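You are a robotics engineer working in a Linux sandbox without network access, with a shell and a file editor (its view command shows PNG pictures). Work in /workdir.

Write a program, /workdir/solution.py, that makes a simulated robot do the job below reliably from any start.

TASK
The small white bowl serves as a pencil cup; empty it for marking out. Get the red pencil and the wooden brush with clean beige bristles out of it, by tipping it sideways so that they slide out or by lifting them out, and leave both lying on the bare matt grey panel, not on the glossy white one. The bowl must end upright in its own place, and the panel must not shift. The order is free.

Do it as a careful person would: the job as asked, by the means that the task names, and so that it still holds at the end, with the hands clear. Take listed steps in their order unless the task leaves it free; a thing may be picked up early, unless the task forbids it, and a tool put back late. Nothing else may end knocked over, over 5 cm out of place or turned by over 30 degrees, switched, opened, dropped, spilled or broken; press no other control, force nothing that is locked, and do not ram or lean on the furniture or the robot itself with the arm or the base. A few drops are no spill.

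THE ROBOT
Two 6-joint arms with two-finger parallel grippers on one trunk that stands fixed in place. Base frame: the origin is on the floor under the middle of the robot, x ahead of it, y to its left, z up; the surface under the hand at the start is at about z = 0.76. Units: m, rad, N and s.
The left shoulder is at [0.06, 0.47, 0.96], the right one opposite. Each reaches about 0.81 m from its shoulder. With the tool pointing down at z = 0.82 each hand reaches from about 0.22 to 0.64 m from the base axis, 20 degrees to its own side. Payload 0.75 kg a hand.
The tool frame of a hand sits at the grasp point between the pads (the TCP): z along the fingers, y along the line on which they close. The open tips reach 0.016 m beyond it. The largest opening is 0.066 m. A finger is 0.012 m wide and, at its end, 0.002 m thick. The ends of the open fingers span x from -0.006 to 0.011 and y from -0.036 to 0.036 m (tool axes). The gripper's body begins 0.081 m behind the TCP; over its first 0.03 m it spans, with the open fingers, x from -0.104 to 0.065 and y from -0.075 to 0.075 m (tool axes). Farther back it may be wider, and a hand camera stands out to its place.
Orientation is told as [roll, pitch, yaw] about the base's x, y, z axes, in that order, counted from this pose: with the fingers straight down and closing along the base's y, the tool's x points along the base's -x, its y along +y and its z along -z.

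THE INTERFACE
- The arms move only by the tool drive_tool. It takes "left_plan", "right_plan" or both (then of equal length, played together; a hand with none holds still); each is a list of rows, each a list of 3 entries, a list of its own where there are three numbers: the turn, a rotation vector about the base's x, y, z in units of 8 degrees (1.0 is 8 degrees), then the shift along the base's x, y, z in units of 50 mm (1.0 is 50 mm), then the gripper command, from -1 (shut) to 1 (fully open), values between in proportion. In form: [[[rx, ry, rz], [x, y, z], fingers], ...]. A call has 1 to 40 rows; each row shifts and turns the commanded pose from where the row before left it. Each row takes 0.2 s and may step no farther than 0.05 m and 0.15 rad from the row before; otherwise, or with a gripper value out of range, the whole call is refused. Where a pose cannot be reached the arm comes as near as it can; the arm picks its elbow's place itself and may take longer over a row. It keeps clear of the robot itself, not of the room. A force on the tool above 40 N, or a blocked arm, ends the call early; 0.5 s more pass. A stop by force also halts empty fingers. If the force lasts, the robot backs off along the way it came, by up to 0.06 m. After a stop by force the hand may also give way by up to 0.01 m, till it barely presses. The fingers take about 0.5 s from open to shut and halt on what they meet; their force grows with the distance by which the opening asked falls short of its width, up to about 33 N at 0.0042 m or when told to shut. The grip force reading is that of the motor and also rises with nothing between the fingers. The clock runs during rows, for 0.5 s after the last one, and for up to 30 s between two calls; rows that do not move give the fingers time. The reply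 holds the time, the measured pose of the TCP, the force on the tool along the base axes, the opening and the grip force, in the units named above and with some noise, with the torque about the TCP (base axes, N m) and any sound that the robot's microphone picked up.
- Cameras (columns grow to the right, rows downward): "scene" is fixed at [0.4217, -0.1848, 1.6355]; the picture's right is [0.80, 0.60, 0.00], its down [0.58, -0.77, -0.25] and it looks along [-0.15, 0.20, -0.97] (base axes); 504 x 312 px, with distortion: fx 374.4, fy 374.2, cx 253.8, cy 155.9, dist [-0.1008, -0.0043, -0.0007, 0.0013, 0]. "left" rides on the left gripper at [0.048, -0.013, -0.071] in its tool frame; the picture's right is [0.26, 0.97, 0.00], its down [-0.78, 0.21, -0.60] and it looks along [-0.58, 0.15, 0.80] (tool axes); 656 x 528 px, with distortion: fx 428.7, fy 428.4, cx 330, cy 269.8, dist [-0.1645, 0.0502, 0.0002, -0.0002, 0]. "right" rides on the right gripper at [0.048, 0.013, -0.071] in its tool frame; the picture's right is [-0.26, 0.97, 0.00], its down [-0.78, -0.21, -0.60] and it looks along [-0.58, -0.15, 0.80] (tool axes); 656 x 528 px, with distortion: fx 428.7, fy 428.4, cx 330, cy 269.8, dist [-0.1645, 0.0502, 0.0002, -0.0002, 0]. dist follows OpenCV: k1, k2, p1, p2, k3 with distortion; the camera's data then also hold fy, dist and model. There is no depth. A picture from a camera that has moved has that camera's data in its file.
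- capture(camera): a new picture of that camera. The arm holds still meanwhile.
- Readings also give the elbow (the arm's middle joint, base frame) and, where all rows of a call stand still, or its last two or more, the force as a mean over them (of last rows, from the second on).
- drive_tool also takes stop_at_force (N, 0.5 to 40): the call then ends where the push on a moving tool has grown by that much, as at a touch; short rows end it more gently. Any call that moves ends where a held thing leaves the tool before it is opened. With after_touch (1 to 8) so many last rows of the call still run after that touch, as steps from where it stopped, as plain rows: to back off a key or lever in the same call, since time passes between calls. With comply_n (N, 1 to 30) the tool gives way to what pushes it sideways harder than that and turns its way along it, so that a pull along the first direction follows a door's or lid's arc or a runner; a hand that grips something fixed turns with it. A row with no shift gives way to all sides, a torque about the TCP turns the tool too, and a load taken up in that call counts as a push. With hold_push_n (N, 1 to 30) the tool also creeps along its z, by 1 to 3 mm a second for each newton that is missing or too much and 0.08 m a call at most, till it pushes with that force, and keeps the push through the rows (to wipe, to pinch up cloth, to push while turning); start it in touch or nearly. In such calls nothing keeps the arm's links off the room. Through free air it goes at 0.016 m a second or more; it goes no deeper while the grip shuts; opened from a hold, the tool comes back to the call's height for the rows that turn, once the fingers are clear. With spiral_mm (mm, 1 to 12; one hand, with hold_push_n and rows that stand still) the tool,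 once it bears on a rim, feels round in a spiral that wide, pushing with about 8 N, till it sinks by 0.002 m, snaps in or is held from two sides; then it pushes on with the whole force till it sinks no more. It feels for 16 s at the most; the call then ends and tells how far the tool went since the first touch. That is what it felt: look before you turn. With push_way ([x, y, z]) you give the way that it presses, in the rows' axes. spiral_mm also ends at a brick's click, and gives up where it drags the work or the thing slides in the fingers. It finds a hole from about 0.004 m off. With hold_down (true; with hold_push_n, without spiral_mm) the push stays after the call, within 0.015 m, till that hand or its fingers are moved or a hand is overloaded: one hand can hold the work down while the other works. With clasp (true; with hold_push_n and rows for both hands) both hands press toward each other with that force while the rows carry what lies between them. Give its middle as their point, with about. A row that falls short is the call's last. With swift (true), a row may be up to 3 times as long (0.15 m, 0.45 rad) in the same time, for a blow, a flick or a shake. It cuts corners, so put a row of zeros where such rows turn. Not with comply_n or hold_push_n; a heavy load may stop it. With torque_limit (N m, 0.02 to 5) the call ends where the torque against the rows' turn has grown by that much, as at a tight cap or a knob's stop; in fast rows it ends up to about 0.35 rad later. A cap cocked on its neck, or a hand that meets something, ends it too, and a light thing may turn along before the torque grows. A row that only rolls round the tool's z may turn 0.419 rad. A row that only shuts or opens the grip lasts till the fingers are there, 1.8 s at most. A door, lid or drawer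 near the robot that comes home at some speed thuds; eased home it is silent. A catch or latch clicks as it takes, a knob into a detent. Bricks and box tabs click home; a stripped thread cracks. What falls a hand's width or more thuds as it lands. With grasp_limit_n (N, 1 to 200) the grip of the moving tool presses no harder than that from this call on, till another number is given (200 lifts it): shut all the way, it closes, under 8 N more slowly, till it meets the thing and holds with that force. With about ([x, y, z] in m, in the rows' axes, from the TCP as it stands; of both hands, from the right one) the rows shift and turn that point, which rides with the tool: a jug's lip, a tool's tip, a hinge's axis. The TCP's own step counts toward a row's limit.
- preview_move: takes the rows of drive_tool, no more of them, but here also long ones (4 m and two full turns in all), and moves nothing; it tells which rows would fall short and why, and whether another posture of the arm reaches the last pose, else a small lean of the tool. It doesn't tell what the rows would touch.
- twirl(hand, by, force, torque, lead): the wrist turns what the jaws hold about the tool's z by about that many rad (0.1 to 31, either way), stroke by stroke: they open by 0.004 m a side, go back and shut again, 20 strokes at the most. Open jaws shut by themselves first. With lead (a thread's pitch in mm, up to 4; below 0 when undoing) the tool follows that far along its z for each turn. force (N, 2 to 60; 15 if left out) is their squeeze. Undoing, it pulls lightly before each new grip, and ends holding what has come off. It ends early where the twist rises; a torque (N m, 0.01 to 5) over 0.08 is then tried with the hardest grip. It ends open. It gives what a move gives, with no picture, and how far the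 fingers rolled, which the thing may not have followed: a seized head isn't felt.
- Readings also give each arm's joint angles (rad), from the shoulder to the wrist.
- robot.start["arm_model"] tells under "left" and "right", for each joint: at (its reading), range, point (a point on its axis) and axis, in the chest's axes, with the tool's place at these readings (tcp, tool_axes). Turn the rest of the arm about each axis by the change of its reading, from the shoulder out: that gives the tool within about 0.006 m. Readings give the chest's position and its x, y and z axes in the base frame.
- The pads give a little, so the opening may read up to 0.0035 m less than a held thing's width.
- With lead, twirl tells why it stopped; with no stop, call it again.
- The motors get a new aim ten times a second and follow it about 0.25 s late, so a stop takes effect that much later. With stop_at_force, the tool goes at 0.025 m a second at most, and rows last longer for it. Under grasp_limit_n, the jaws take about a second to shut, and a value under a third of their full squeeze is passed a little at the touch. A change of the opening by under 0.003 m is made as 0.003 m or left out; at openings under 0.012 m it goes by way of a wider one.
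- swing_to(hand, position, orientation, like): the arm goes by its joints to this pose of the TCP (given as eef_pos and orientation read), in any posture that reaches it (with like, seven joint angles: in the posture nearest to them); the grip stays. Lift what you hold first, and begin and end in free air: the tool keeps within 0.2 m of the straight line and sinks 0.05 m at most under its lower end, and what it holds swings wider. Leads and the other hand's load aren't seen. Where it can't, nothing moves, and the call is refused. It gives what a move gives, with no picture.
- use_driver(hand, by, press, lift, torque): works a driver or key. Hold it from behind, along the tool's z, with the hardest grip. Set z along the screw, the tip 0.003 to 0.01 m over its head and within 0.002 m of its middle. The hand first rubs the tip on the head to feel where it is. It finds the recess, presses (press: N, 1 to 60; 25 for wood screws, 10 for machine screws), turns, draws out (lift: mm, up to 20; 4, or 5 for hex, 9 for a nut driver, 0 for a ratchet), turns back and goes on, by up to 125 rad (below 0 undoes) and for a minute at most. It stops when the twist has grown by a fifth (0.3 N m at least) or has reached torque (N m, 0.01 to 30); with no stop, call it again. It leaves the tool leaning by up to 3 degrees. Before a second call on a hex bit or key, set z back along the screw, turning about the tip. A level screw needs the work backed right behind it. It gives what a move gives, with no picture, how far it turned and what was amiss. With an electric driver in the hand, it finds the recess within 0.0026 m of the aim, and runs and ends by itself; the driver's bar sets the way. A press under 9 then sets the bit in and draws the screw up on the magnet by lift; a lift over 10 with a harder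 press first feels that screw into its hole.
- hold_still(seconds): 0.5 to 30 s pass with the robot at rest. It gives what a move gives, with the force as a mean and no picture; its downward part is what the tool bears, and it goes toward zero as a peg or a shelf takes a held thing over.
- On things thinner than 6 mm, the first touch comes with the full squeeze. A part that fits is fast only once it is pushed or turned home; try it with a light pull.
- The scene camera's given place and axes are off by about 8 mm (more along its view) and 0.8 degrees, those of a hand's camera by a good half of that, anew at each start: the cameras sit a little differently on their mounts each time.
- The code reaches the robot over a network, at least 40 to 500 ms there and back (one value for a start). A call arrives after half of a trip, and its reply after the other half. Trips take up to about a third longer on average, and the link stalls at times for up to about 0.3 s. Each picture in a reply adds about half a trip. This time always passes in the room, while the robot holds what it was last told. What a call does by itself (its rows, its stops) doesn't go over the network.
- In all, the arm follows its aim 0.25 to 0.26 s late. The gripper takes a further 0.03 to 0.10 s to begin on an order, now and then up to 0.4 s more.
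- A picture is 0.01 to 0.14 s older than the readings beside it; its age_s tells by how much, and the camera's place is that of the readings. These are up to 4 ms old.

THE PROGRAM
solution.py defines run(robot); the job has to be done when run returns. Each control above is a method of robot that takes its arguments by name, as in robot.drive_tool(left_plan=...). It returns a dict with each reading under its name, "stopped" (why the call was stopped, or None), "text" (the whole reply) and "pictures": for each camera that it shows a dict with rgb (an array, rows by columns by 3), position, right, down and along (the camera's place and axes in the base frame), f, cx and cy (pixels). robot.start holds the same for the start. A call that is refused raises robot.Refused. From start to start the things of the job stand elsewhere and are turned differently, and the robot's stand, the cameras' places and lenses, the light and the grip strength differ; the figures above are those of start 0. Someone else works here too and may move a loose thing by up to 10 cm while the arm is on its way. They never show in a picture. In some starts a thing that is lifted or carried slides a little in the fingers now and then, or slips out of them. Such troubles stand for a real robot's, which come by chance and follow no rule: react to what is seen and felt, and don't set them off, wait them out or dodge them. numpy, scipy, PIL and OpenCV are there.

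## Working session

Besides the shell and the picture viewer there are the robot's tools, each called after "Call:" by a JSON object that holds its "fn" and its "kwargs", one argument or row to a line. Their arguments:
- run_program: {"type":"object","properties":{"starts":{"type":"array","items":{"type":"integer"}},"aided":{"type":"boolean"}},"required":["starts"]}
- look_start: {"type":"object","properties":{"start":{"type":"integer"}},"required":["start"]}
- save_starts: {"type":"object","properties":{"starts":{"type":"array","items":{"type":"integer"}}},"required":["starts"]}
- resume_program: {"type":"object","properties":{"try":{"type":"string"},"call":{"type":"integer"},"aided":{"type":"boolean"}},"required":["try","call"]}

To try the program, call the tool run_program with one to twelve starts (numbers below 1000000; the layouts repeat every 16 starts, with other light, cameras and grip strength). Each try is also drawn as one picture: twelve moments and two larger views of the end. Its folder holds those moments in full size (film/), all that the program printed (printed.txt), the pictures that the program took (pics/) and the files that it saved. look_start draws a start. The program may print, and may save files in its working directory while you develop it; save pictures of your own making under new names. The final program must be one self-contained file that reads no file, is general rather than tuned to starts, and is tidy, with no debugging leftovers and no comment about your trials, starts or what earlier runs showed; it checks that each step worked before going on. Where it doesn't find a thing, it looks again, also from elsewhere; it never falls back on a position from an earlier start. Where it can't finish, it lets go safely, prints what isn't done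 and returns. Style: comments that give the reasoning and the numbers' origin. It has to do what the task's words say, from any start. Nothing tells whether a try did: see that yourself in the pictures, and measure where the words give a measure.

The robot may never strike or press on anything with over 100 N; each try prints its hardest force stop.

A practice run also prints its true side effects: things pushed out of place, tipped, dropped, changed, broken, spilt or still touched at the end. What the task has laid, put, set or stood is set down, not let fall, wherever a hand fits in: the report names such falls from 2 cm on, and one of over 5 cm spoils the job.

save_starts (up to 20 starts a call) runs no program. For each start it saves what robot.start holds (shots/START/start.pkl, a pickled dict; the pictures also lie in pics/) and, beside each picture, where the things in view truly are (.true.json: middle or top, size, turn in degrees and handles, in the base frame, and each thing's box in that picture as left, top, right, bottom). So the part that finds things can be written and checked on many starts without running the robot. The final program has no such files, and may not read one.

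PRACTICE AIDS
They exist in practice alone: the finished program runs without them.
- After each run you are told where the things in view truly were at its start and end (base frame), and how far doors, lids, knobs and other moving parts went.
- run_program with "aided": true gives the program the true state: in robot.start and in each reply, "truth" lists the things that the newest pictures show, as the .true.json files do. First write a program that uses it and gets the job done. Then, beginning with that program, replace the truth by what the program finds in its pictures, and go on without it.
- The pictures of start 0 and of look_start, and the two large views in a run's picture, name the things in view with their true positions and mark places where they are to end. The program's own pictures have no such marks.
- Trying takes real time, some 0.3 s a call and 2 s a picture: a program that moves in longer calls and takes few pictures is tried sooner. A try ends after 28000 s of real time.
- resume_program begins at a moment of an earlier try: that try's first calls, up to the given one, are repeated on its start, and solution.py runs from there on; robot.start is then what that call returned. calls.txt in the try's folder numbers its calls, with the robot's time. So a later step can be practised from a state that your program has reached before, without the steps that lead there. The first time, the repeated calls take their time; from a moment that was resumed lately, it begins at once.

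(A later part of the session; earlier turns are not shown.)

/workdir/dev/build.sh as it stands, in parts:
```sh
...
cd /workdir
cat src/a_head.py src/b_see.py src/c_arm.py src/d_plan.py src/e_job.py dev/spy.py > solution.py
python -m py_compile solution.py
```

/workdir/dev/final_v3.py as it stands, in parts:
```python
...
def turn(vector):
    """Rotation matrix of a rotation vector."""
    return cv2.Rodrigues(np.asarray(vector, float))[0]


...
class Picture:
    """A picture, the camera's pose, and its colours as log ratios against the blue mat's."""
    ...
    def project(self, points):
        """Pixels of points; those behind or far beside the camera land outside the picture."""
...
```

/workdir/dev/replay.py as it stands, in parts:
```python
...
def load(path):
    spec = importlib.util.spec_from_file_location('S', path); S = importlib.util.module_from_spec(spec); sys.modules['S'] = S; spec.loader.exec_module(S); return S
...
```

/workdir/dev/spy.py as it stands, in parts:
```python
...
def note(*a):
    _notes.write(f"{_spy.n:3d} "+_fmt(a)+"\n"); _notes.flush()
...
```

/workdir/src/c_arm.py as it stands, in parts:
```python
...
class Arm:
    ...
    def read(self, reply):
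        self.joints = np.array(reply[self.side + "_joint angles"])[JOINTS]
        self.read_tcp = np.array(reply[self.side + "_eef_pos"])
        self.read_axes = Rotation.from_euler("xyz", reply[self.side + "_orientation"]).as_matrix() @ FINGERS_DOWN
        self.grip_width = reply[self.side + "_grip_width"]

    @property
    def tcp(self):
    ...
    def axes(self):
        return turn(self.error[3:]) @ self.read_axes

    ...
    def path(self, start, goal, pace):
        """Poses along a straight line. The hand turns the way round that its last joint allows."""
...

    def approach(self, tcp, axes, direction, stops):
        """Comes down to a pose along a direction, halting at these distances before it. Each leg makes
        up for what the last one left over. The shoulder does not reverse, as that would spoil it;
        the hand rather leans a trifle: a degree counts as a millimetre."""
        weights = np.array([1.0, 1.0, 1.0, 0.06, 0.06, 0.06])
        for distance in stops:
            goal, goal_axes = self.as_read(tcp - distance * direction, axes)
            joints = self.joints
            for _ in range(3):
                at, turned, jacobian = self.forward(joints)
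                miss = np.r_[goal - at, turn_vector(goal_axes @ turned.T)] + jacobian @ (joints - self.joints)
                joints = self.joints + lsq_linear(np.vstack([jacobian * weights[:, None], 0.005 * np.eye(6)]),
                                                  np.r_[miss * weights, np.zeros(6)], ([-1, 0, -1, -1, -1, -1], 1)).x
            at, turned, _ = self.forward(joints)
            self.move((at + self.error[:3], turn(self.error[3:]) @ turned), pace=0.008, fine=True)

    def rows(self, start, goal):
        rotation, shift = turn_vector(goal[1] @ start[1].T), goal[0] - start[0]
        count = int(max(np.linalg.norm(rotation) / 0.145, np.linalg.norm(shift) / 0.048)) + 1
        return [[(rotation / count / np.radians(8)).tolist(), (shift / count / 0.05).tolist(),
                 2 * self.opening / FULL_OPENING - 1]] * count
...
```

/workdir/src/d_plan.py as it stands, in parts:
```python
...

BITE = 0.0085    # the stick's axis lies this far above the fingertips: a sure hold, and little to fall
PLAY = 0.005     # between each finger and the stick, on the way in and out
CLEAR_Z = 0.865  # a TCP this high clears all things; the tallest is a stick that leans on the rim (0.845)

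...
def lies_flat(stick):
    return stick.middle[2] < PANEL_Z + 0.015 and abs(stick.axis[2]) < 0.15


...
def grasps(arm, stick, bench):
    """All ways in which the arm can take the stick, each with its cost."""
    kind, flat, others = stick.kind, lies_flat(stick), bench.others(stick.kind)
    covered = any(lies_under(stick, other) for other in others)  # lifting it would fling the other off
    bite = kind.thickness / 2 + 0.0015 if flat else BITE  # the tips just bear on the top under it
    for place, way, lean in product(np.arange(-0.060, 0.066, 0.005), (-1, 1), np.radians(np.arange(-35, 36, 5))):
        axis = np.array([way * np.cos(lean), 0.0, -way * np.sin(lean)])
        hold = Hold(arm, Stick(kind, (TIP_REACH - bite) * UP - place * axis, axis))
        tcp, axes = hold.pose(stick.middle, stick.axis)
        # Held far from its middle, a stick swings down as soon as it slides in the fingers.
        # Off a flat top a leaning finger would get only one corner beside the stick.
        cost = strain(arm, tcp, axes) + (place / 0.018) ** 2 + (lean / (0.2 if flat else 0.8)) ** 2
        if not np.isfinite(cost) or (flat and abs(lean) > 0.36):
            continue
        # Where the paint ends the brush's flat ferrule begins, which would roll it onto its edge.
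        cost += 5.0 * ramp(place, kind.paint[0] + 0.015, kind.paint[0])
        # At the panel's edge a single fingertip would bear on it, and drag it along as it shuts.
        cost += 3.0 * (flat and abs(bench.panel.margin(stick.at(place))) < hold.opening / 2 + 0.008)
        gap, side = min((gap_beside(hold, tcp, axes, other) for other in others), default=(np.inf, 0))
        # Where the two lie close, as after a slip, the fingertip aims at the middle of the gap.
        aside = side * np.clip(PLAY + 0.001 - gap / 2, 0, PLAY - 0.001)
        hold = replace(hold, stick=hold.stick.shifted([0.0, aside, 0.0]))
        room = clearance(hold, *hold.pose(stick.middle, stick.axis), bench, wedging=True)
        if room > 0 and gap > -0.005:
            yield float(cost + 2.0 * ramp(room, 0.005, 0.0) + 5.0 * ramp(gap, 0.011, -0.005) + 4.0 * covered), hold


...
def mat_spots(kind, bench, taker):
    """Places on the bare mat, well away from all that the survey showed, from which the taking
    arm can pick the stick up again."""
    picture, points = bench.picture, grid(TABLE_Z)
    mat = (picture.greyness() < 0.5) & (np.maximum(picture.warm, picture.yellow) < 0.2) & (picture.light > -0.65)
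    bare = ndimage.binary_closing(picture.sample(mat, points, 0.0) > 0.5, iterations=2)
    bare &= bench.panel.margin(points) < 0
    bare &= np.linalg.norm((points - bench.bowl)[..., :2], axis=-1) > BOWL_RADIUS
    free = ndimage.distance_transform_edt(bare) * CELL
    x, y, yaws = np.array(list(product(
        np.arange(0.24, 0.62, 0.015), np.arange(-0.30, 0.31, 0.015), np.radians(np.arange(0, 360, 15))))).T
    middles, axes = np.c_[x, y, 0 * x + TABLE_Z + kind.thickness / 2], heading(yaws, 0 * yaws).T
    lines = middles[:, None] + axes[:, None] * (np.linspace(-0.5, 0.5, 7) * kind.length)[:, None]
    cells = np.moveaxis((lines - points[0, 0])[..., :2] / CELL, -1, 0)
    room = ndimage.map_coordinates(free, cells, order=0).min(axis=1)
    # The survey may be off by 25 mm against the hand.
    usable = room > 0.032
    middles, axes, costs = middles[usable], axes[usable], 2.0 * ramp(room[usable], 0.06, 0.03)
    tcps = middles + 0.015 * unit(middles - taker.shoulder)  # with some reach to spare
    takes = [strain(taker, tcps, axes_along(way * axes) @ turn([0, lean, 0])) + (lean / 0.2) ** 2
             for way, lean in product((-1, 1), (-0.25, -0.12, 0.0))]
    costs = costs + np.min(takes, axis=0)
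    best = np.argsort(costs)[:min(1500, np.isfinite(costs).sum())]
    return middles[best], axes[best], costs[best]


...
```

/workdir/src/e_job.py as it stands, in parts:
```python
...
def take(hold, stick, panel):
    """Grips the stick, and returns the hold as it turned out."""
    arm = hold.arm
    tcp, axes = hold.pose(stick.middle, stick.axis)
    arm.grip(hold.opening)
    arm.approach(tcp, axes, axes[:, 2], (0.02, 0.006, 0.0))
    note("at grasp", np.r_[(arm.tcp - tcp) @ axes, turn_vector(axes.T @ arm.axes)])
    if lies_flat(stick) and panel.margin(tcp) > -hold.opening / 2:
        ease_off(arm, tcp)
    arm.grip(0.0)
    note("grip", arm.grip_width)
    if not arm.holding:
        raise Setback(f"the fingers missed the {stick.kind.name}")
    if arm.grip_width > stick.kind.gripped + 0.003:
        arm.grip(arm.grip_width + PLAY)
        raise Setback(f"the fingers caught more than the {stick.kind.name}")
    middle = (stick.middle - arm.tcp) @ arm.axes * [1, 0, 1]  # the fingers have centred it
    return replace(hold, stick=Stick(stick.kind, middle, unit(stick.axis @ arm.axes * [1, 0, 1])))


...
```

View /workdir/view/s127.png

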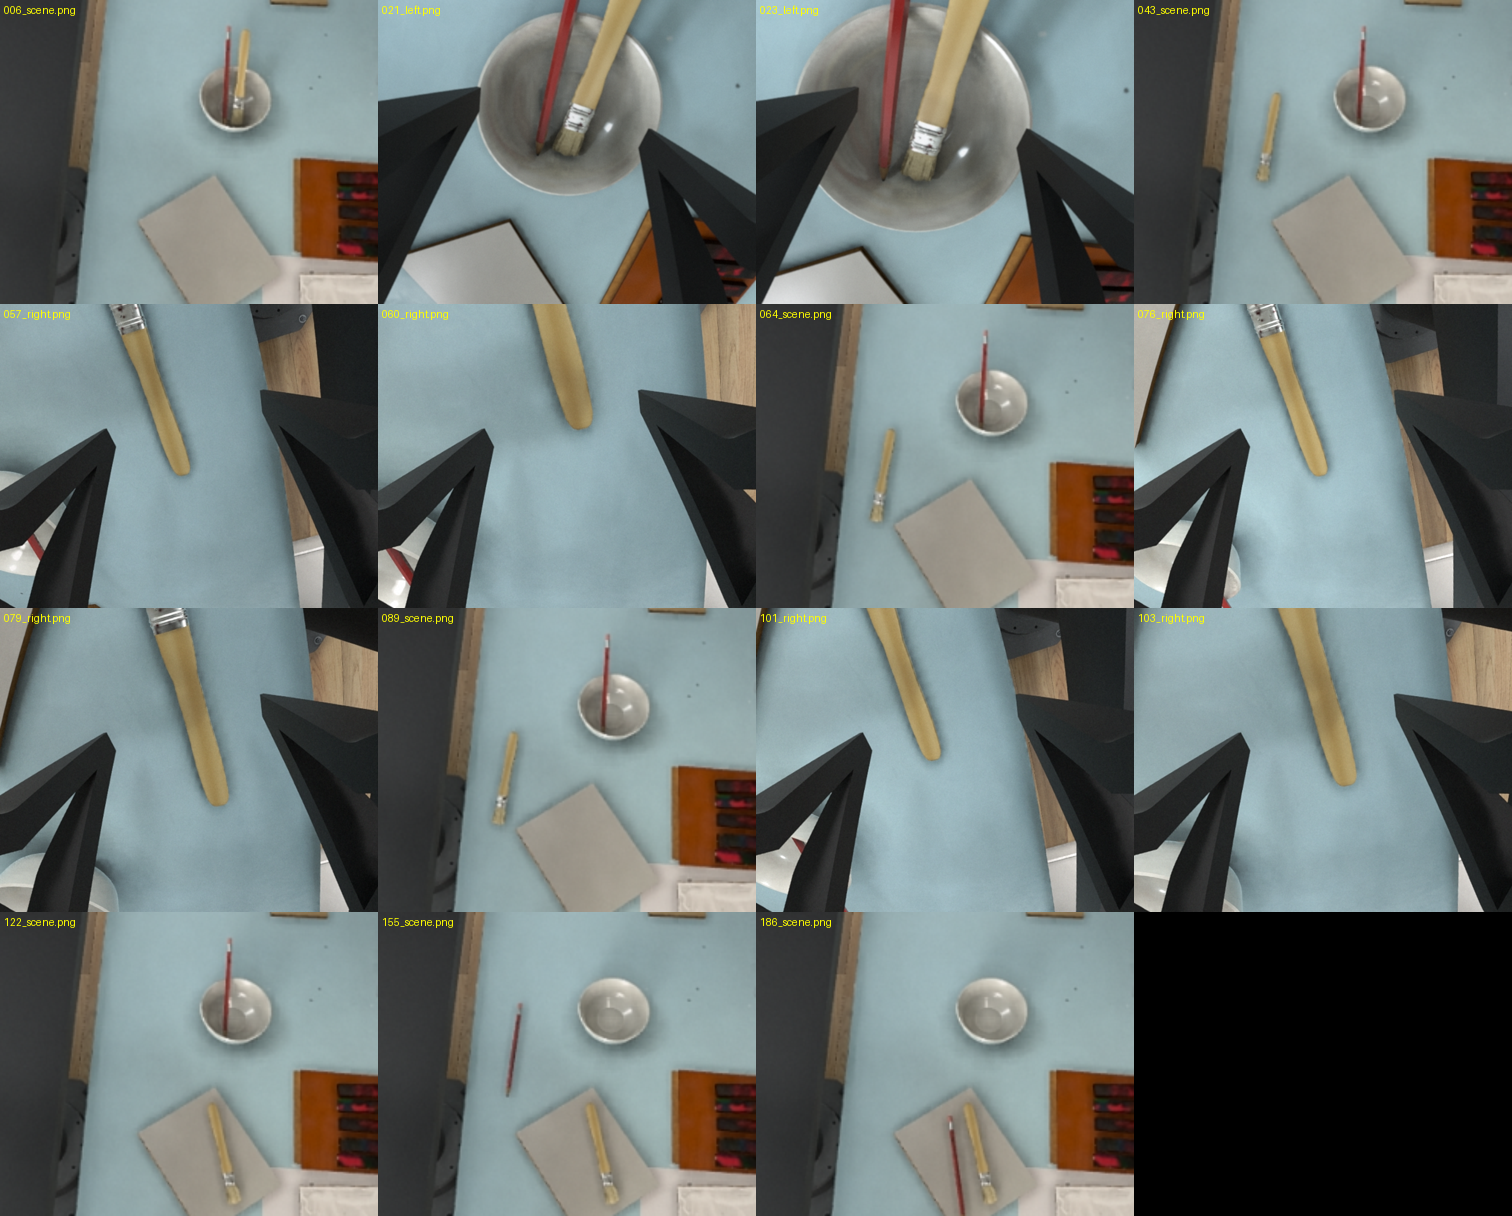

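```bash
cd /workdir && python - <<'E'
def sub(p, old, new):
    s=open(p).read(); assert s.count(old)==1,(p,old,s.count(old)); open(p,'w').write(s.replace(old,new))
sub('src/c_arm.py', '''        self.grip_width = reply[self.side + "_grip_width"]
''', '''        self.grip_width = reply[self.side + "_grip_width"]
        self.lift = reply[self.side + "_force"][2]
''')
sub('src/c_arm.py', '''    def approach(self, tcp, axes, direction, stops):
        """Comes down to a pose along a direction, halting at these distances before it. Each leg makes
        up for what the last one left over. The shoulder does not reverse, as that would spoil it;
        the hand rather leans a trifle: a degree counts as a millimetre."""
''', '''    def approach(self, tcp, axes, direction, stops, feel=False):
        """Comes down to a pose along a direction, halting at these distances before it. Each leg makes
        up for what the last one left over. The shoulder does not reverse, as that would spoil it;
        the hand rather leans a trifle: a degree counts as a millimetre.
        With `feel` it ends early if the fingertips meet a top, instead of pressing on it."""
''')
sub('src/c_arm.py', '''            joints = self.joints
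            for _ in range(3):
                at, turned, jacobian''', '''            joints, lift = self.joints, self.lift
            for _ in range(3):
                at, turned, jacobian''')
sub('src/c_arm.py', '''turn(self.error[3:]) @ turned), pace=0.008, fine=True)
''', '''turn(self.error[3:]) @ turned), pace=0.008, fine=True)
            # Once the arm is going down, friction alone leaves it under 2 mm short and the upward force within 2 N.
            if feel and distance < stops[0] and (goal - self.read_tcp) @ direction > 0.002 and self.lift > lift + 2:
                note("felt", distance, (goal - self.read_tcp) @ direction, self.lift - lift)
                break
''')
sub('src/e_job.py', '''    arm.approach(tcp, axes, axes[:, 2], (0.02, 0.006, 0.0))
''', '''    arm.approach(tcp, axes, axes[:, 2], (0.02, 0.006, 0.0), feel=lies_flat(stick))
''')
sub('src/d_plan.py', '''CLEAR_Z = 0.865''', '''FLAT_LEAN = 0.15  # costs 1 on a flat top: a finger that leans so has one corner 2 mm above the other
CLEAR_Z = 0.865''')
sub('src/d_plan.py', '''        # Off a flat top a leaning finger would get only one corner beside the stick.
''', '')
sub('src/d_plan.py', '(lean / (0.2 if flat else 0.8))', '(lean / (FLAT_LEAN if flat else 0.8))')
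sub('src/d_plan.py', '+ (lean / 0.2) ** 2', '+ (lean / FLAT_LEAN) ** 2')
s=open('src/d_plan.py').read()
s=s.replace('BITE = 0.0085    #','BITE = 0.0085     #').replace('PLAY = 0.005     #','PLAY = 0.005      #').replace('CLEAR_Z = 0.865  #','CLEAR_Z = 0.865   #')
open('src/d_plan.py','w').write(s)
E
sed -n 1,12p src/d_plan.py; dev/build.sh; python - <<'E'
from PIL import Image, ImageDraw
import glob, os, sys, json, numpy as np
sys.path.insert(0,'/workdir/dev')
import final_v3 as S
W=Image.new('RGB',(1512,2*2*260))
for j,run in enumerate(('runs/032_start143','runs/032_start148')):
  for i,f in enumerate(sorted(glob.glob(run+'/pics/*_scene.png'))[1:9]):
    im=Image.open(f).convert('RGB'); d=json.load(open(f[:-4]+'.json')); d['rgb']=np.array(im); u,v=S.Picture(d).project(np.array([0.40,0.02,0.77])).astype(int); im=im.crop((u-160,v-110,u+160,v+110))
    t=im.resize((378,260),Image.BICUBIC); ImageDraw.Draw(t).text((4,4),run[-3:]+' '+os.path.basename(f),fill=(255,255,0)); W.paste(t,(378*(i%4),260*(i//4+2*j)))
W.save('view/s143.png')
E
```

```text
# ---------------------------------------------------------------------------- planning

BITE = 0.0085     # the stick's axis lies this far above the fingertips: a sure hold, and little to fall
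PLAY = 0.005      # between each finger and the stick, on the way in and out
FLAT_LEAN = 0.15  # costs 1 on a flat top: a finger that leans so has one corner 2 mm above the other
CLEAR_Z = 0.865   # a TCP this high clears all things; the tallest is a stick that leans on the rim (0.845)


@dataclass(frozen=True)
class Bench:
    """What is known of the things; sticks maps each kind that was found to its place."""
```

View /workdir/view/s143.png

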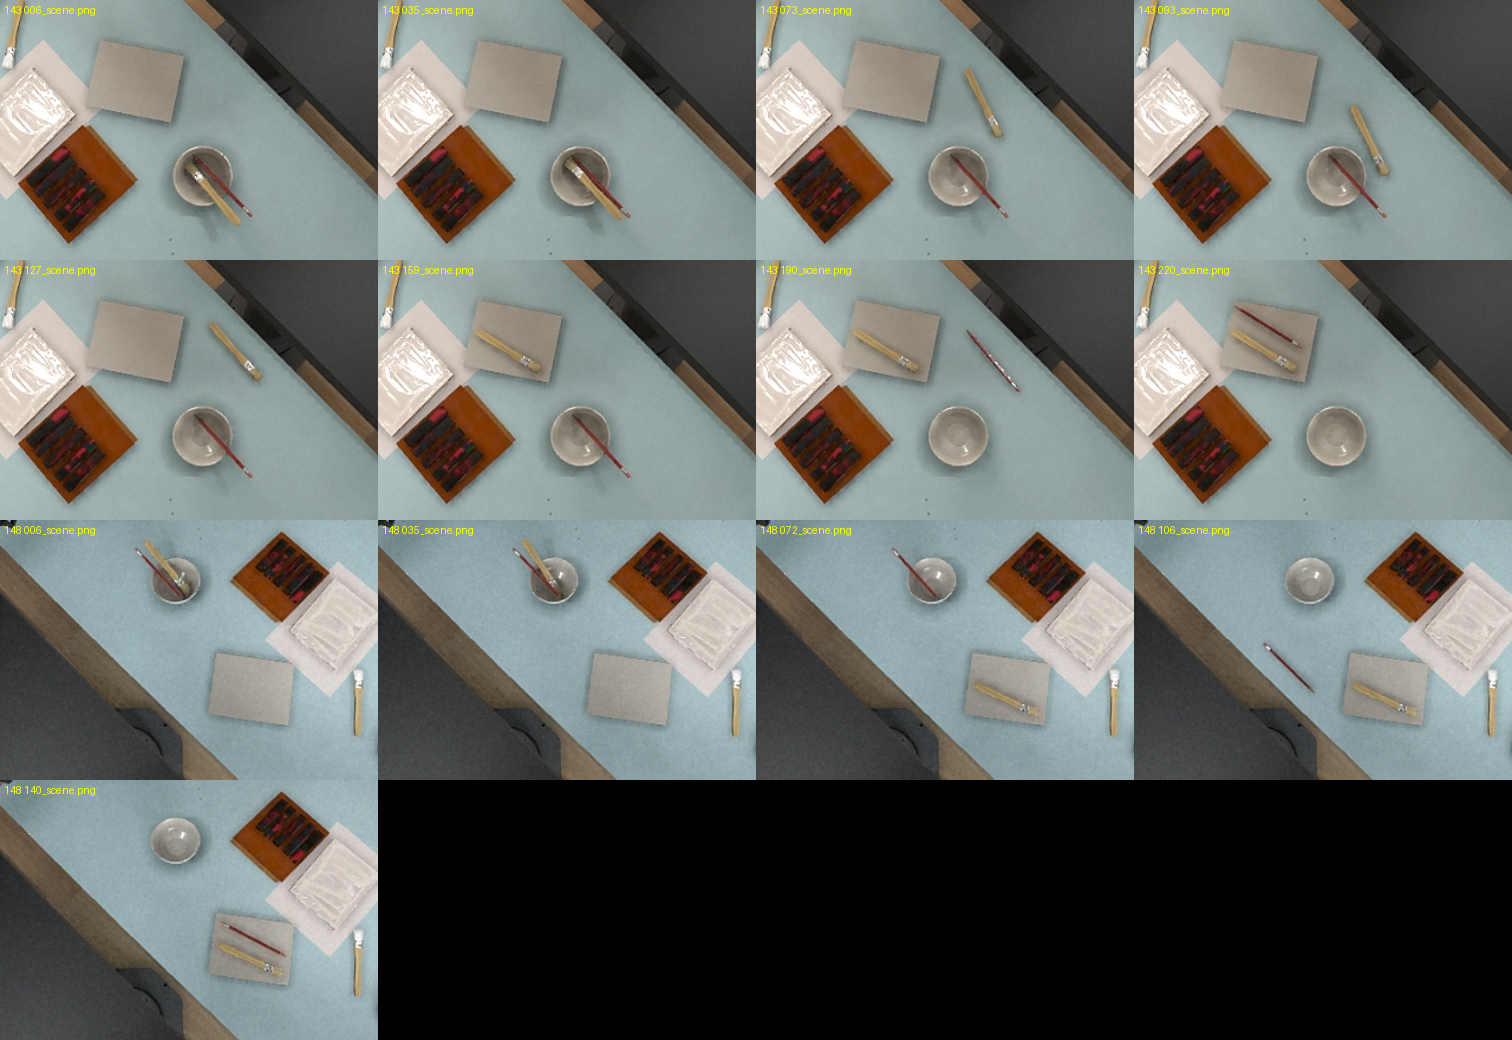

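Call:
{"fn": "run_program", "kwargs": {
  "starts": [117,999999,143,69,127,132],
  "aided": true
}}

```text
start 117: the program ran to its end; ended at 184 s after 116 calls; force stops 1, the hardest at 40 N; side effects: none; picture: runs/034_start117/film.png
truly, at the start (base frame, m): pencil middle [0.485, 0.199, 0.81], turned -90.0 degrees; bare panel top [0.419, -0.128, 0.768], turned -112.0 degrees; paint brush middle [0.51, 0.199, 0.809], turned -93.0 degrees; bare panel middle [0.419, -0.128, 0.764], turned -110.0 degrees; small bowl middle [0.5, 0.16, 0.786], turned -90.0 degrees; unpainted slat middle [0.63, 0.4, 0.764], turned -89.0 degrees; unpainted slat middle [0.636, 0.448, 0.764], turned -90.0 degrees; unpainted slat middle [0.63, 0.496, 0.764], turned -87.0 degrees; glue brush middle [0.59, -0.363, 0.764], turned 38.0 degrees; paper sheet middle [0.7, -0.2, 0.76], its own corners [[0.551, -0.095, 0.76], [0.551, -0.305, 0.761], [0.848, -0.305, 0.761], [0.848, -0.095, 0.76]], 100% lying open; glued panel middle [0.707, -0.193, 0.764], turned -88.0 degrees; painted board middle [0.705, -0.014, 0.764], turned -91.0 degrees; red-tipped slat middle [0.727, -0.082, 0.772], turned -92.0 degrees
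truly, at the end (base frame, m): pencil middle [0.412, -0.148, 0.772], turned 134.0 degrees; bare panel top [0.418, -0.131, 0.768], turned -112.0 degrees; paint brush middle [0.437, -0.095, 0.772], turned -36.0 degrees; veined round pebble middle [0.541, -0.49, 0.767], turned 66.0 degrees; round pebble middle [0.55, -0.506, 0.769], turned -29.0 degrees; small long pebble middle [0.55, -0.478, 0.766], turned -166.0 degrees; speckled round pebble middle [0.549, -0.523, 0.767], turned -142.0 degrees; chipped pebble middle [0.556, -0.49, 0.768], turned 111.0 degrees; small veined round pebble middle [0.549, -0.537, 0.767], turned -80.0 degrees; speckled round pebble middle [0.55, -0.555, 0.767], turned 147.0 degrees; small veined angular pebble middle [0.565, -0.48, 0.767], turned 22.0 degrees; round pebble middle [0.545, -0.574, 0.77], turned 125.0 degrees; speckled long pebble middle [0.562, -0.53, 0.766], turned 34.0 degrees; veined angular pebble middle [0.568, -0.514, 0.767], turned 40.0 degrees; speckled round pebble middle [0.565, -0.544, 0.77], turned -163.0 degrees; large angular pebble middle [0.579, -0.491, 0.771], turned -136.0 degrees
Setback: the right arm stopped: stopped in row 1 (right hand): the force on the tool passed its limit at 40 N (the readings are from after the stop); the commanded pose is now the measured one
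The pencil lies on the grey panel.
The brush lies on the grey panel.

start 999999: the program ran to its end; ended at 204 s after 122 calls; force stops 0; side effects: none; picture: runs/034_start999999/film.png
truly, at the start (base frame, m): pencil middle [0.435, 0.149, 0.81], turned -90.0 degrees; bare panel top [0.415, -0.138, 0.768], turned 33.0 degrees; paint brush middle [0.46, 0.149, 0.809], turned -93.0 degrees; bare panel middle [0.415, -0.138, 0.764], turned 35.0 degrees; small bowl middle [0.45, 0.11, 0.786], turned -90.0 degrees; unpainted slat middle [0.58, 0.35, 0.764], turned -89.0 degrees; unpainted slat middle [0.586, 0.398, 0.764], turned -90.0 degrees; painted board middle [0.655, -0.064, 0.764], turned -91.0 degrees; red-tipped slat middle [0.677, -0.132, 0.772], turned -92.0 degrees; unpainted slat middle [0.58, 0.446, 0.764], turned -87.0 degrees; paper sheet middle [0.65, -0.25, 0.76], its own corners [[0.501, -0.145, 0.76], [0.501, -0.355, 0.761], [0.798, -0.355, 0.761], [0.798, -0.145, 0.76]], 100% lying open; glued panel middle [0.657, -0.243, 0.764], turned -88.0 degrees; blue-dabbed slat middle [0.681, -0.105, 0.772], turned -91.0 degrees; red-streaked slat middle [0.682, -0.072, 0.772], turned -92.0 degrees; pink-and-green slat middle [0.682, -0.039, 0.772], turned -90.0 degrees; glue brush middle [0.54, -0.413, 0.764], turned 38.0 degrees
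truly, at the end (base frame, m): pencil middle [0.393, -0.16, 0.772], turned -77.0 degrees; bare panel top [0.415, -0.138, 0.768], turned 33.0 degrees; paint brush middle [0.437, -0.127, 0.772], turned -75.0 degrees; veined round pebble middle [0.491, -0.54, 0.767], turned 66.0 degrees; small long pebble middle [0.5, -0.528, 0.766], turned -166.0 degrees; round pebble middle [0.5, -0.556, 0.769], turned -29.0 degrees; chipped pebble middle [0.506, -0.54, 0.768], turned 111.0 degrees; small veined angular pebble middle [0.515, -0.53, 0.767], turned 22.0 degrees; speckled round pebble middle [0.499, -0.573, 0.767], turned -142.0 degrees; small veined round pebble middle [0.499, -0.587, 0.767], turned -80.0 degrees; large angular pebble middle [0.529, -0.541, 0.771], turned -136.0 degrees; veined angular pebble middle [0.518, -0.564, 0.767], turned 40.0 degrees; speckled long pebble middle [0.512, -0.579, 0.766], turned 34.0 degrees; speckled round pebble middle [0.5, -0.605, 0.767], turned 147.0 degrees; speckled round pebble middle [0.515, -0.594, 0.77], turned -163.0 degrees; round pebble middle [0.495, -0.624, 0.77], turned 125.0 degrees
The pencil lies on the grey panel.
The brush lies on the grey panel.

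start 143: the program ran to its end; ended at 483 s after 232 calls; force stops 0; side effects: none; picture: runs/034_start143/film.png
truly, at the start (base frame, m): pencil middle [0.435, 0.149, 0.81], turned -90.0 degrees; bare panel top [0.415, -0.138, 0.768], turned 33.0 degrees; paint brush middle [0.46, 0.149, 0.809], turned -93.0 degrees; bare panel middle [0.415, -0.138, 0.764], turned 35.0 degrees; small bowl middle [0.45, 0.11, 0.786], turned -90.0 degrees; unpainted slat middle [0.58, 0.35, 0.764], turned -89.0 degrees; unpainted slat middle [0.586, 0.398, 0.764], turned -90.0 degrees; painted board middle [0.655, -0.064, 0.764], turned -91.0 degrees; unpainted slat middle [0.58, 0.446, 0.764], turned -87.0 degrees; red-tipped slat middle [0.677, -0.132, 0.772], turned -92.0 degrees; blue-dabbed slat middle [0.681, -0.105, 0.772], turned -91.0 degrees; red-streaked slat middle [0.682, -0.072, 0.772], turned -92.0 degrees; pink-and-green slat middle [0.682, -0.038, 0.772], turned -90.0 degrees; paper sheet middle [0.65, -0.25, 0.76], its own corners [[0.502, -0.145, 0.76], [0.502, -0.355, 0.761], [0.798, -0.355, 0.761], [0.798, -0.145, 0.76]], 100% lying open; red-blotched slat middle [0.682, -0.009, 0.772], turned -88.0 degrees; glued panel middle [0.657, -0.243, 0.764], turned -88.0 degrees
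truly, at the end (base frame, m): pencil middle [0.303, 0.037, 0.764], turned -108.0 degrees; bare panel top [0.415, -0.138, 0.768], turned 33.0 degrees; paint brush middle [0.437, -0.127, 0.772], turned -75.0 degrees; veined round pebble middle [0.491, -0.54, 0.767], turned 66.0 degrees; small long pebble middle [0.5, -0.528, 0.766], turned -166.0 degrees; round pebble middle [0.5, -0.556, 0.769], turned -29.0 degrees; chipped pebble middle [0.506, -0.54, 0.768], turned 111.0 degrees; small veined angular pebble middle [0.515, -0.53, 0.767], turned 22.0 degrees; speckled round pebble middle [0.5, -0.573, 0.767], turned -142.0 degrees; small veined round pebble middle [0.499, -0.587, 0.767], turned -80.0 degrees; large angular pebble middle [0.529, -0.541, 0.771], turned -136.0 degrees; veined angular pebble middle [0.519, -0.564, 0.767], turned 40.0 degrees; speckled long pebble middle [0.512, -0.579, 0.766], turned 34.0 degrees; speckled round pebble middle [0.5, -0.605, 0.767], turned 147.0 degrees; speckled round pebble middle [0.515, -0.594, 0.77], turned -163.0 degrees; round pebble middle [0.495, -0.624, 0.77], turned 125.0 degrees
Setback: the brush is no longer under the hand
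Setback: what is left is out of sight, out of reach or has no room for the fingers
Setback: what is left is out of sight, out of reach or has no room for the fingers
Setback: what is left is out of sight, out of reach or has no room for the fingers
Setback: what is left is out of sight, out of reach or has no room for the fingers
Setback: what is left is out of sight, out of reach or has no room for the fingers
Setback: what is left is out of sight, out of reach or has no room for the fingers
Setback: what is left is out of sight, out of reach or has no room for the fingers
Setback: what is left is out of sight, out of reach or has no room for the fingers
Setback: what is left is out of sight, out of reach or has no room for the fingers
Setback: what is left is out of sight, out of reach or has no room for the fingers
Setback: what is left is out of sight, out of reach or has no room for the fingers
Setback: what is left is out of sight, out of reach or has no room for the fingers
Setback: what is left is out of sight, out of reach or has no room for the fingers
Setback: what is left is out of sight, out of reach or has no room for the fingers
Setback: what is left is out of sight, out of reach or has no room for the fingers
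The pencil is NOT seen lying on the grey panel.
The brush lies on the grey panel.

start 69: the program ran to its end; ended at 201 s after 95 calls; force stops 0; side effects: none; picture: runs/034_start69/film.png
truly, at the start (base frame, m): pencil middle [0.485, 0.199, 0.81], turned -90.0 degrees; bare panel top [0.419, -0.128, 0.768], turned -111.0 degrees; paint brush middle [0.51, 0.199, 0.809], turned -93.0 degrees; small bowl middle [0.5, 0.16, 0.786], turned -90.0 degrees; bare panel middle [0.419, -0.128, 0.764], turned -109.0 degrees; unpainted slat middle [0.63, 0.4, 0.764], turned -89.0 degrees; unpainted slat middle [0.636, 0.448, 0.764], turned -90.0 degrees; glue brush middle [0.59, -0.363, 0.764], turned 38.0 degrees
truly, at the end (base frame, m): pencil middle [0.405, -0.155, 0.772], turned 139.0 degrees; bare panel top [0.419, -0.128, 0.768], turned -111.0 degrees; paint brush middle [0.438, -0.101, 0.772], turned -38.0 degrees; veined round pebble middle [0.541, -0.49, 0.767], turned 66.0 degrees; round pebble middle [0.55, -0.506, 0.769], turned -29.0 degrees; small long pebble middle [0.55, -0.478, 0.766], turned -166.0 degrees; speckled round pebble middle [0.55, -0.523, 0.767], turned -142.0 degrees; chipped pebble middle [0.556, -0.49, 0.768], turned 111.0 degrees; small veined round pebble middle [0.549, -0.537, 0.767], turned -80.0 degrees; speckled round pebble middle [0.55, -0.555, 0.767], turned 147.0 degrees; small veined angular pebble middle [0.565, -0.48, 0.767], turned 22.0 degrees; round pebble middle [0.545, -0.574, 0.77], turned 125.0 degrees; speckled long pebble middle [0.562, -0.529, 0.766], turned 34.0 degrees; veined angular pebble middle [0.569, -0.514, 0.767], turned 40.0 degrees; speckled round pebble middle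 [0.565, -0.544, 0.77], turned -163.0 degrees; large angular pebble middle [0.579, -0.491, 0.771], turned -136.0 degrees
The pencil lies on the grey panel.
The brush lies on the grey panel.

start 127: the program ran to its end; ended at 196 s after 121 calls; force stops 0; side effects: none; picture: runs/034_start127/film.png
truly, at the start (base frame, m): pencil middle [0.435, 0.149, 0.81], turned -90.0 degrees; bare panel top [0.415, -0.138, 0.768], turned 33.0 degrees; paint brush middle [0.46, 0.149, 0.809], turned -93.0 degrees; small bowl middle [0.45, 0.11, 0.786], turned -90.0 degrees; bare panel middle [0.415, -0.138, 0.764], turned 35.0 degrees; unpainted slat middle [0.58, 0.35, 0.764], turned -89.0 degrees; unpainted slat middle [0.586, 0.398, 0.764], turned -90.0 degrees; unpainted slat middle [0.58, 0.446, 0.764], turned -87.0 degrees; red-blotched slat middle [0.682, -0.009, 0.772], turned -88.0 degrees; unpainted slat middle [0.586, 0.494, 0.764], turned -90.0 degrees; pink-and-green slat middle [0.682, -0.039, 0.772], turned -90.0 degrees; painted board middle [0.655, -0.064, 0.764], turned -91.0 degrees; lid middle [0.78, 0.16, 0.806], turned -90.0 degrees; lid middle [0.78, 0.25, 0.806], turned -90.0 degrees; red-streaked slat middle [0.682, -0.072, 0.772], turned -92.0 degrees; red paint pot middle [0.78, 0.16, 0.784], turned -90.0 degrees
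truly, at the end (base frame, m): pencil middle [0.395, -0.161, 0.772], turned -76.0 degrees; bare panel top [0.415, -0.138, 0.768], turned 33.0 degrees; paint brush middle [0.437, -0.125, 0.772], turned -75.0 degrees; veined round pebble middle [0.491, -0.54, 0.767], turned 66.0 degrees; small long pebble middle [0.5, -0.528, 0.766], turned -166.0 degrees; round pebble middle [0.5, -0.556, 0.769], turned -29.0 degrees; chipped pebble middle [0.506, -0.54, 0.768], turned 111.0 degrees; small veined angular pebble middle [0.515, -0.53, 0.767], turned 22.0 degrees; speckled round pebble middle [0.499, -0.573, 0.767], turned -142.0 degrees; small veined round pebble middle [0.499, -0.587, 0.767], turned -80.0 degrees; large angular pebble middle [0.529, -0.541, 0.771], turned -136.0 degrees; veined angular pebble middle [0.518, -0.564, 0.767], turned 40.0 degrees; speckled long pebble middle [0.512, -0.579, 0.766], turned 34.0 degrees; speckled round pebble middle [0.5, -0.605, 0.767], turned 147.0 degrees; speckled round pebble middle [0.515, -0.594, 0.77], turned -163.0 degrees; round pebble middle [0.495, -0.624, 0.77], turned 125.0 degrees
The pencil lies on the grey panel.
The brush lies on the grey panel.

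start 132: the program ran to its end; ended at 210 s after 137 calls; force stops 0; side effects: none; picture: runs/034_start132/film.png
truly, at the start (base frame, m): pencil middle [0.485, 0.199, 0.81], turned -90.0 degrees; bare panel top [0.437, -0.152, 0.768], turned -147.0 degrees; paint brush middle [0.51, 0.199, 0.809], turned -93.0 degrees; bare panel middle [0.437, -0.152, 0.764], turned -145.0 degrees; small bowl middle [0.5, 0.16, 0.786], turned -90.0 degrees; unpainted slat middle [0.63, 0.4, 0.764], turned -89.0 degrees; glue brush middle [0.59, -0.363, 0.764], turned 38.0 degrees; unpainted slat middle [0.636, 0.448, 0.764], turned -90.0 degrees; paper sheet middle [0.7, -0.2, 0.76], its own corners [[0.551, -0.095, 0.76], [0.551, -0.305, 0.761], [0.848, -0.305, 0.761], [0.848, -0.095, 0.76]], 100% lying open; glued panel middle [0.707, -0.193, 0.764], turned -88.0 degrees; painted board middle [0.705, -0.014, 0.764], turned -91.0 degrees; red-tipped slat middle [0.727, -0.082, 0.772], turned -92.0 degrees
truly, at the end (base frame, m): pencil middle [0.412, -0.167, 0.772], turned -74.0 degrees; bare panel top [0.437, -0.152, 0.768], turned -147.0 degrees; paint brush middle [0.457, -0.13, 0.772], turned -74.0 degrees; veined round pebble middle [0.541, -0.49, 0.767], turned 66.0 degrees; round pebble middle [0.55, -0.506, 0.769], turned -29.0 degrees; small long pebble middle [0.55, -0.478, 0.766], turned -166.0 degrees; speckled round pebble middle [0.549, -0.523, 0.767], turned -142.0 degrees; chipped pebble middle [0.556, -0.49, 0.768], turned 111.0 degrees; small veined round pebble middle [0.549, -0.537, 0.767], turned -80.0 degrees; speckled round pebble middle [0.55, -0.555, 0.767], turned 147.0 degrees; round pebble middle [0.545, -0.574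, 0.77], turned 125.0 degrees; small veined angular pebble middle [0.565, -0.48, 0.767], turned 22.0 degrees; speckled long pebble middle [0.562, -0.53, 0.766], turned 34.0 degrees; veined angular pebble middle [0.568, -0.514, 0.767], turned 40.0 degrees; speckled round pebble middle [0.565, -0.544, 0.77], turned -163.0 degrees; speckled round pebble middle [0.547, -0.596, 0.768], turned -159.0 degrees
Setback: the pencil has moved
The pencil lies on the grey panel.
The brush lies on the grey panel.
```

```bash
cd /workdir && cp dev/final_v3.py solution.py; cut -c1-200 runs/034_start143/notes.txt | sed -n 38,72p; echo ------; cut -c1-220 runs/034_start117/notes.txt | sed -n 5,80p; ls runs/034_start143/pics | grep png | tr '\n' ' '
```

```text
 81 survey [panel [ 418. -142.] yaw 36.0] [456. 106. 811.] [pen [439.6 145.2 811. ] yaw 90.7 rise 19.9] [bru [306.5  15.2 768. ] yaw 71.5 rise 0.0]
 81 plan [right c=1.6 final=True s=-0 way=-1 lean=0 -> [bru [ 437.4 -127.9  772. ] yaw 106.0 rise 0.0]]
 83 panel [panel [ 417.7 -134.9] yaw 35.7] [0.  0.  0.8] [ 3.6   2.48 -0.01]
 89 bowls [459.7 131.1 811. ]
 89 plan [right c=1.6 final=True s=-0 way=-1 lean=0 -> [bru [ 437.2 -120.9  772. ] yaw 105.7 rise 0.0]]
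 91 close fit [bru [306.3  27.7 761.9] yaw 72.2 rise 1.6] 2.1 <116 w14.8 11> [  0.  25. -75.]
 93 close fit [bru [305.8  26.3 760.9] yaw 72.4 rise 1.5] 3.0 <117 w14.6 11> [  0.   0. -35.]
 97 at grasp [ 1.7 -1.9 -1.4] [0.15 0.46 0.24]
 98 grip 0.0128
104 at release [ 0.5 -0.9 -0.7] [bru [ 437.6 -121.7  775.5] yaw 105.4 rise -0.0]
109    TRUE paint brush [ 437. -127.  772.] -75.0 0 [0.767, 0.777]
109 survey [panel [ 418. -134.] yaw 36.0] [456. 114. 811.] [pen [439.3 152.3 811. ] yaw 90.7 rise 19.9] [bru [ 441.5 -126.4  768. ] yaw 104.4 rise 0.0]
109 plan [left c=3.9 final=False s=-14 way=1 lean=-10 -> [pen [270.   30.  763.8] yaw 90.0 rise 0.0]]
111 panel [panel [ 419.5 -139.2] yaw 37.3] [ 0.   0.  -2.1] [ 2.35 -1.82  0.  ]
117 bowls [457.5 106.8 811. ] [459.5 106.8 811. ] [453.5 108.8 811. ]
117 plan [left c=4.0 final=False s=-14 way=1 lean=-10 -> [pen [300.   30.  763.8] yaw 75.0 rise 0.0]]
119 close fit [pen [434.1 144.6 804.5] yaw 94.3 rise 18.7] 1.8 <106 w6.4 10> [  0. -25. -75.]
121 close fit [pen [433.4 143.9 805.2] yaw 94.4 rise 18.9] 2.2 <104 w6.2 10> [  0.   0. -35.]
125 at grasp [0.  0.6 0.1] [-0.11  0.03 -0.11]
126 grip 0.0048
132 at release [ 0.6  1.5 -1. ] [pen [300.4  31.6 773.1] yaw 75.7 rise 0.2]
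137    TRUE pencil [303.  37. 764.] -108.0 54 [0.758, 0.769]
142 survey [panel [ 420. -140.] yaw 36.0] [456. 108. 811.] [pen [683.3 -32.4 768. ] yaw 5.3 rise 0.0] [bru [ 443.2 -131.6  768. ] yaw 104.6 rise 0.0]
142 SETBACK Setback('what is left is out of sight, out of reach or has no room for the fingers')
148 survey [panel [ 420. -140.] yaw 36.0] [456. 108. 811.] [pen [684.  -32.4 768. ] yaw 5.6 rise 0.0] [bru [ 443.  -131.3  768. ] yaw 104.5 rise 0.0]
148 SETBACK Setback('what is left is out of sight, out of reach or has no room for the fingers')
154 survey [panel [ 420. -140.] yaw 36.0] [456. 108. 811.] [pen [684.3 -32.4 768. ] yaw 5.2 rise 0.0] [bru [ 443.2 -132.3  768. ] yaw 104.5 rise 0.0]
154 SETBACK Setback('what is left is out of sight, out of reach or has no room for the fingers')
160 survey [panel [ 420. -140.] yaw 36.0] [456. 108. 811.] [pen [683.4 -34.  768. ] yaw 5.1 rise 0.0] [bru [ 443.  -131.7  768. ] yaw 104.4 rise 0.0]
160 SETBACK Setback('what is left is out of sight, out of reach or has no room for the fingers')
166 survey [panel [ 420. -140.] yaw 36.0] [456. 108. 811.] [pen [683.9 -33.9 768. ] yaw 5.4 rise 0.0] [bru [ 442.9 -131.7  768. ] yaw 104.4 rise 0.0]
166 SETBACK Setback('what is left is out of sight, out of reach or has no room for the fingers')
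172 survey [panel [ 420. -140.] yaw 36.0] [456. 108. 811.] [pen [682.9 -32.1 768. ] yaw 4.9 rise 0.0] [bru [ 443.1 -131.6  768. ] yaw 104.7 rise 0.0]
172 SETBACK Setback('what is left is out of sight, out of reach or has no room for the fingers')
178 survey [panel [ 420. -140.] yaw 36.0] [456. 108. 811.] [pen [683.5 -32.4 768. ] yaw 5.2 rise 0.0] [bru [ 443.1 -132.3  768. ] yaw 104.6 rise 0.0]
------
  7    TRUE bare panel [ 419. -128.  764.] -110.0 0 [0.76, 0.768]
  7    TRUE small bowl [500. 160. 786.] -90.0 0 [0.76, 0.811]
  9 panel [panel [ 420.1 -133.5] yaw 69.6] [0.  0.  0.4] [-1.95  3.35 -0.  ]
 15 bowls [496.1 160.5 811. ] [500.1 160.5 811. ] [492.1 158.5 811. ]
 15 plan [left c=3.8 final=True s=-11 way=1 lean=-35 -> [bru [432.6 -99.7 772. ] yaw 144.6 rise 0.0]]
 17 close fit [bru [505.8 194.7 808.3] yaw 84.6 rise 20.1] 2.2 <97 w15.3 10> [  0. -25. -75.]
 19 close fit [bru [506.8 194.6 807.5] yaw 84.5 rise 19.9] 2.4 <90 w14.2 10> [  0.   0. -35.]
 23 at grasp [ 0.9  0.3 -1.4] [ 0.03 -0.    0.05]
 24 grip 0.0143
 30 at release [-0.1  0.7 -2. ] [bru [432.6 -98.9 780.1] yaw 143.9 rise -0.1]
 35    TRUE pencil [486. 198. 810.] -90.0 23 [0.778, 0.842]
 35    TRUE paint brush [437. -95. 772.] -36.0 0 [0.767, 0.777]
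 35 survey [panel [ 418. -138.] yaw 72.0] [498. 150. 811.] [pen [484.5 188.  811. ] yaw 89.1 rise 20.1] [bru [ 435.9 -105.5  768. ] yaw 144.5 rise 0.0]
 35 plan [left c=4.8 final=False s=-9 way=1 lean=-5 -> [pen [300.   30.  763.8] yaw 90.0 rise 0.0]]
 37    TRUE bare panel [ 418. -131.  764.] -110.0 0 [0.76, 0.768]
 37    TRUE small bowl [500. 159. 786.] -90.0 0 [0.76, 0.811]
 37 panel [panel [ 417.  -137.2] yaw 69.8] [0. 0. 2.] [-1.85  3.21  0.  ]
 43 bowls [495.  158.8 811. ] [497.  158.8 811. ] [491.  156.8 811. ]
 43 plan [left c=4.8 final=False s=-9 way=1 lean=-5 -> [pen [300.   30.  763.8] yaw 90.0 rise 0.0]]
 45 close fit [pen [488.3 192.7 808.3] yaw 88.2 rise 19.0] 2.1 <126 w6.5 10> [  0. -25. -75.]
 47 close fit [pen [487.8 193.4 808.8] yaw 88.1 rise 18.9] 2.2 <117 w6.1 10> [  0.   0. -35.]
 51 at grasp [-1.   0.8 -2.7] [-0.07  0.14  0.04]
 52 grip 0.0062
 58 at release [-0.   2.5 -0.4] [pen [300.1  32.6 770.7] yaw 89.7 rise 0.7]
 63    TRUE pencil [299.  38. 764.] -88.0 18 [0.759, 0.769]
 63 survey [panel [ 418. -136.] yaw 72.0] [498. 150. 811.] [pen [298.5  29.2 768. ] yaw 92.6 rise 0.0] [bru [ 435.1 -104.5  768. ] yaw 144.6 rise 0.0]
 63 plan [right c=0.1 final=True s=-0 way=-1 lean=0 -> [pen [ 411.8 -155.   771.8] yaw -43.0 rise 0.0]]
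 67 panel [panel [ 418.8 -127.2] yaw 69.9] [0.  0.  1.2] [ 1.35  4.18 -0.01]
 73 bowls 
 73 plan [right c=0.4 final=True s=-0 way=-1 lean=0 -> [pen [ 411.9 -146.   771.8] yaw -45.1 rise 0.0]]
 75 close fit [pen [294.5  52.  761.6] yaw 92.1 rise 1.9] 1.8 <120 w6.0 01> [  0.  25. -75.]
 77 close fit [pen [294.8  52.1 761.2] yaw 92.2 rise 1.9] 1.9 <117 w6.1 01> [  0.   0. -35.]
 81 felt 0.0000 0.0050 6.5
 81 at grasp [ 2.5 -1.  -5. ] [-0.    0.53 -0.07]
 82 STOPPED stopped in row 1 (right hand): the force on the tool passed its limit at 40 N (the readings are from after the stop); the commanded pose is now the measured one time: 127.5 | left_eef_pos: [0.3119, 0.47, 1.01
 82 SETBACK Setback('the right arm stopped: stopped in row 1 (right hand): the force on the tool passed its limit at 40 N (the readings are from after the stop); the commanded pose is now the measured one')
 88    TRUE pencil [295.  33. 764.] -88.0 36 [0.758, 0.769]
 88 survey [panel [ 418. -128.] yaw 72.0] [498. 160. 811.] [pen [294.8  34.4 768. ] yaw 92.3 rise 0.0] [bru [435.8 -95.7 768. ] yaw 144.6 rise 0.0]
 88 plan [right c=1.7 final=True s=-0 way=-1 lean=0 -> [pen [ 411.8 -147.   771.8] yaw -43.0 rise 0.0]]
 90 panel [panel [ 418.9 -126. ] yaw 70.0] [0. 0. 1.] [ 1.21  3.96 -0.01]
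 96 bowls 
 96 plan [right c=1.7 final=True s=-0 way=-1 lean=0 -> [pen [ 412.  -144.8  771.8] yaw -45.0 rise 0.0]]
 98 close fit [pen [291.5  46.6 762.8] yaw 92.3 rise 1.7] 1.5 <120 w6.5 01> [  0.  25. -75.]
100 close fit [pen [291.3  46.1 762.3] yaw 92.3 rise 1.6] 1.8 <116 w6.3 01> [  0.   0. -35.]
104 at grasp [ 0.  -1.2 -3.4] [-0.12  0.24  0.21]
105 grip 0.0054
111 at release [ 1.6 -0.4  0.1] [pen [ 413.7 -145.2  774. ] yaw -45.0 rise 0.0]
116    TRUE pencil [ 412. -148.  772.] 134.0 36 [0.766, 0.777]
116 survey [panel [ 418. -126.] yaw 72.0] [500. 162. 811.] [pen [ 411.6 -147.   768. ] yaw -45.9 rise 0.0] [bru [436.4 -94.2 768. ] yaw 144.2 rise 0.0]
116 cpu 13.6
000_left.png 000_right.png 000_scene.png 006_scene.png 009_left.png 011_left.png 014_left.png 016_left.png 018_left.png 021_left.png 023_left.png 044_scene.png 047_right.png 049_right.png 051_right.png 054_right.png 056_right.png 059_right.png 061_right.png 065_scene.png 068_left.png 070_left.png 073_left.png 075_left.png 077_left.png 080_left.png 101_scene.png 104_right.png 106_right.png 108_right.png 110_right.png 113_right.png 115_right.png 134_scene.png 136_left.png 139_left.png 141_left.png 143_left.png 145_left.png 147_left.png 166_scene.png 168_left.png 170_left.png 173_scene.png 175_left.png 177_left.png 180_scene.png 182_left.png 184_left.png 187_scene.png 189_left.png 191_left.png 194_scene.png 196_left.png 198_left.png 200_scene.png 202_left.png 204_left.png 206_scene.png 208_left.png 210_left.png 212_scene.png 214_left.png 216_left.png 218_scene.png 220_left.png 222_left.png 224_scene.png 226_left.png 228_left.png 230_scene.png 232_left.png 234_left.png 236_scene.png 238_left.png 240_left.png 242_scene.png 244_left.png 246_left.png 248_scene.png 250_left.png 252_left.png 254_scene.png 256_left.png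 258_left.png 260_scene.png 262_left.png 264_left.png 
```

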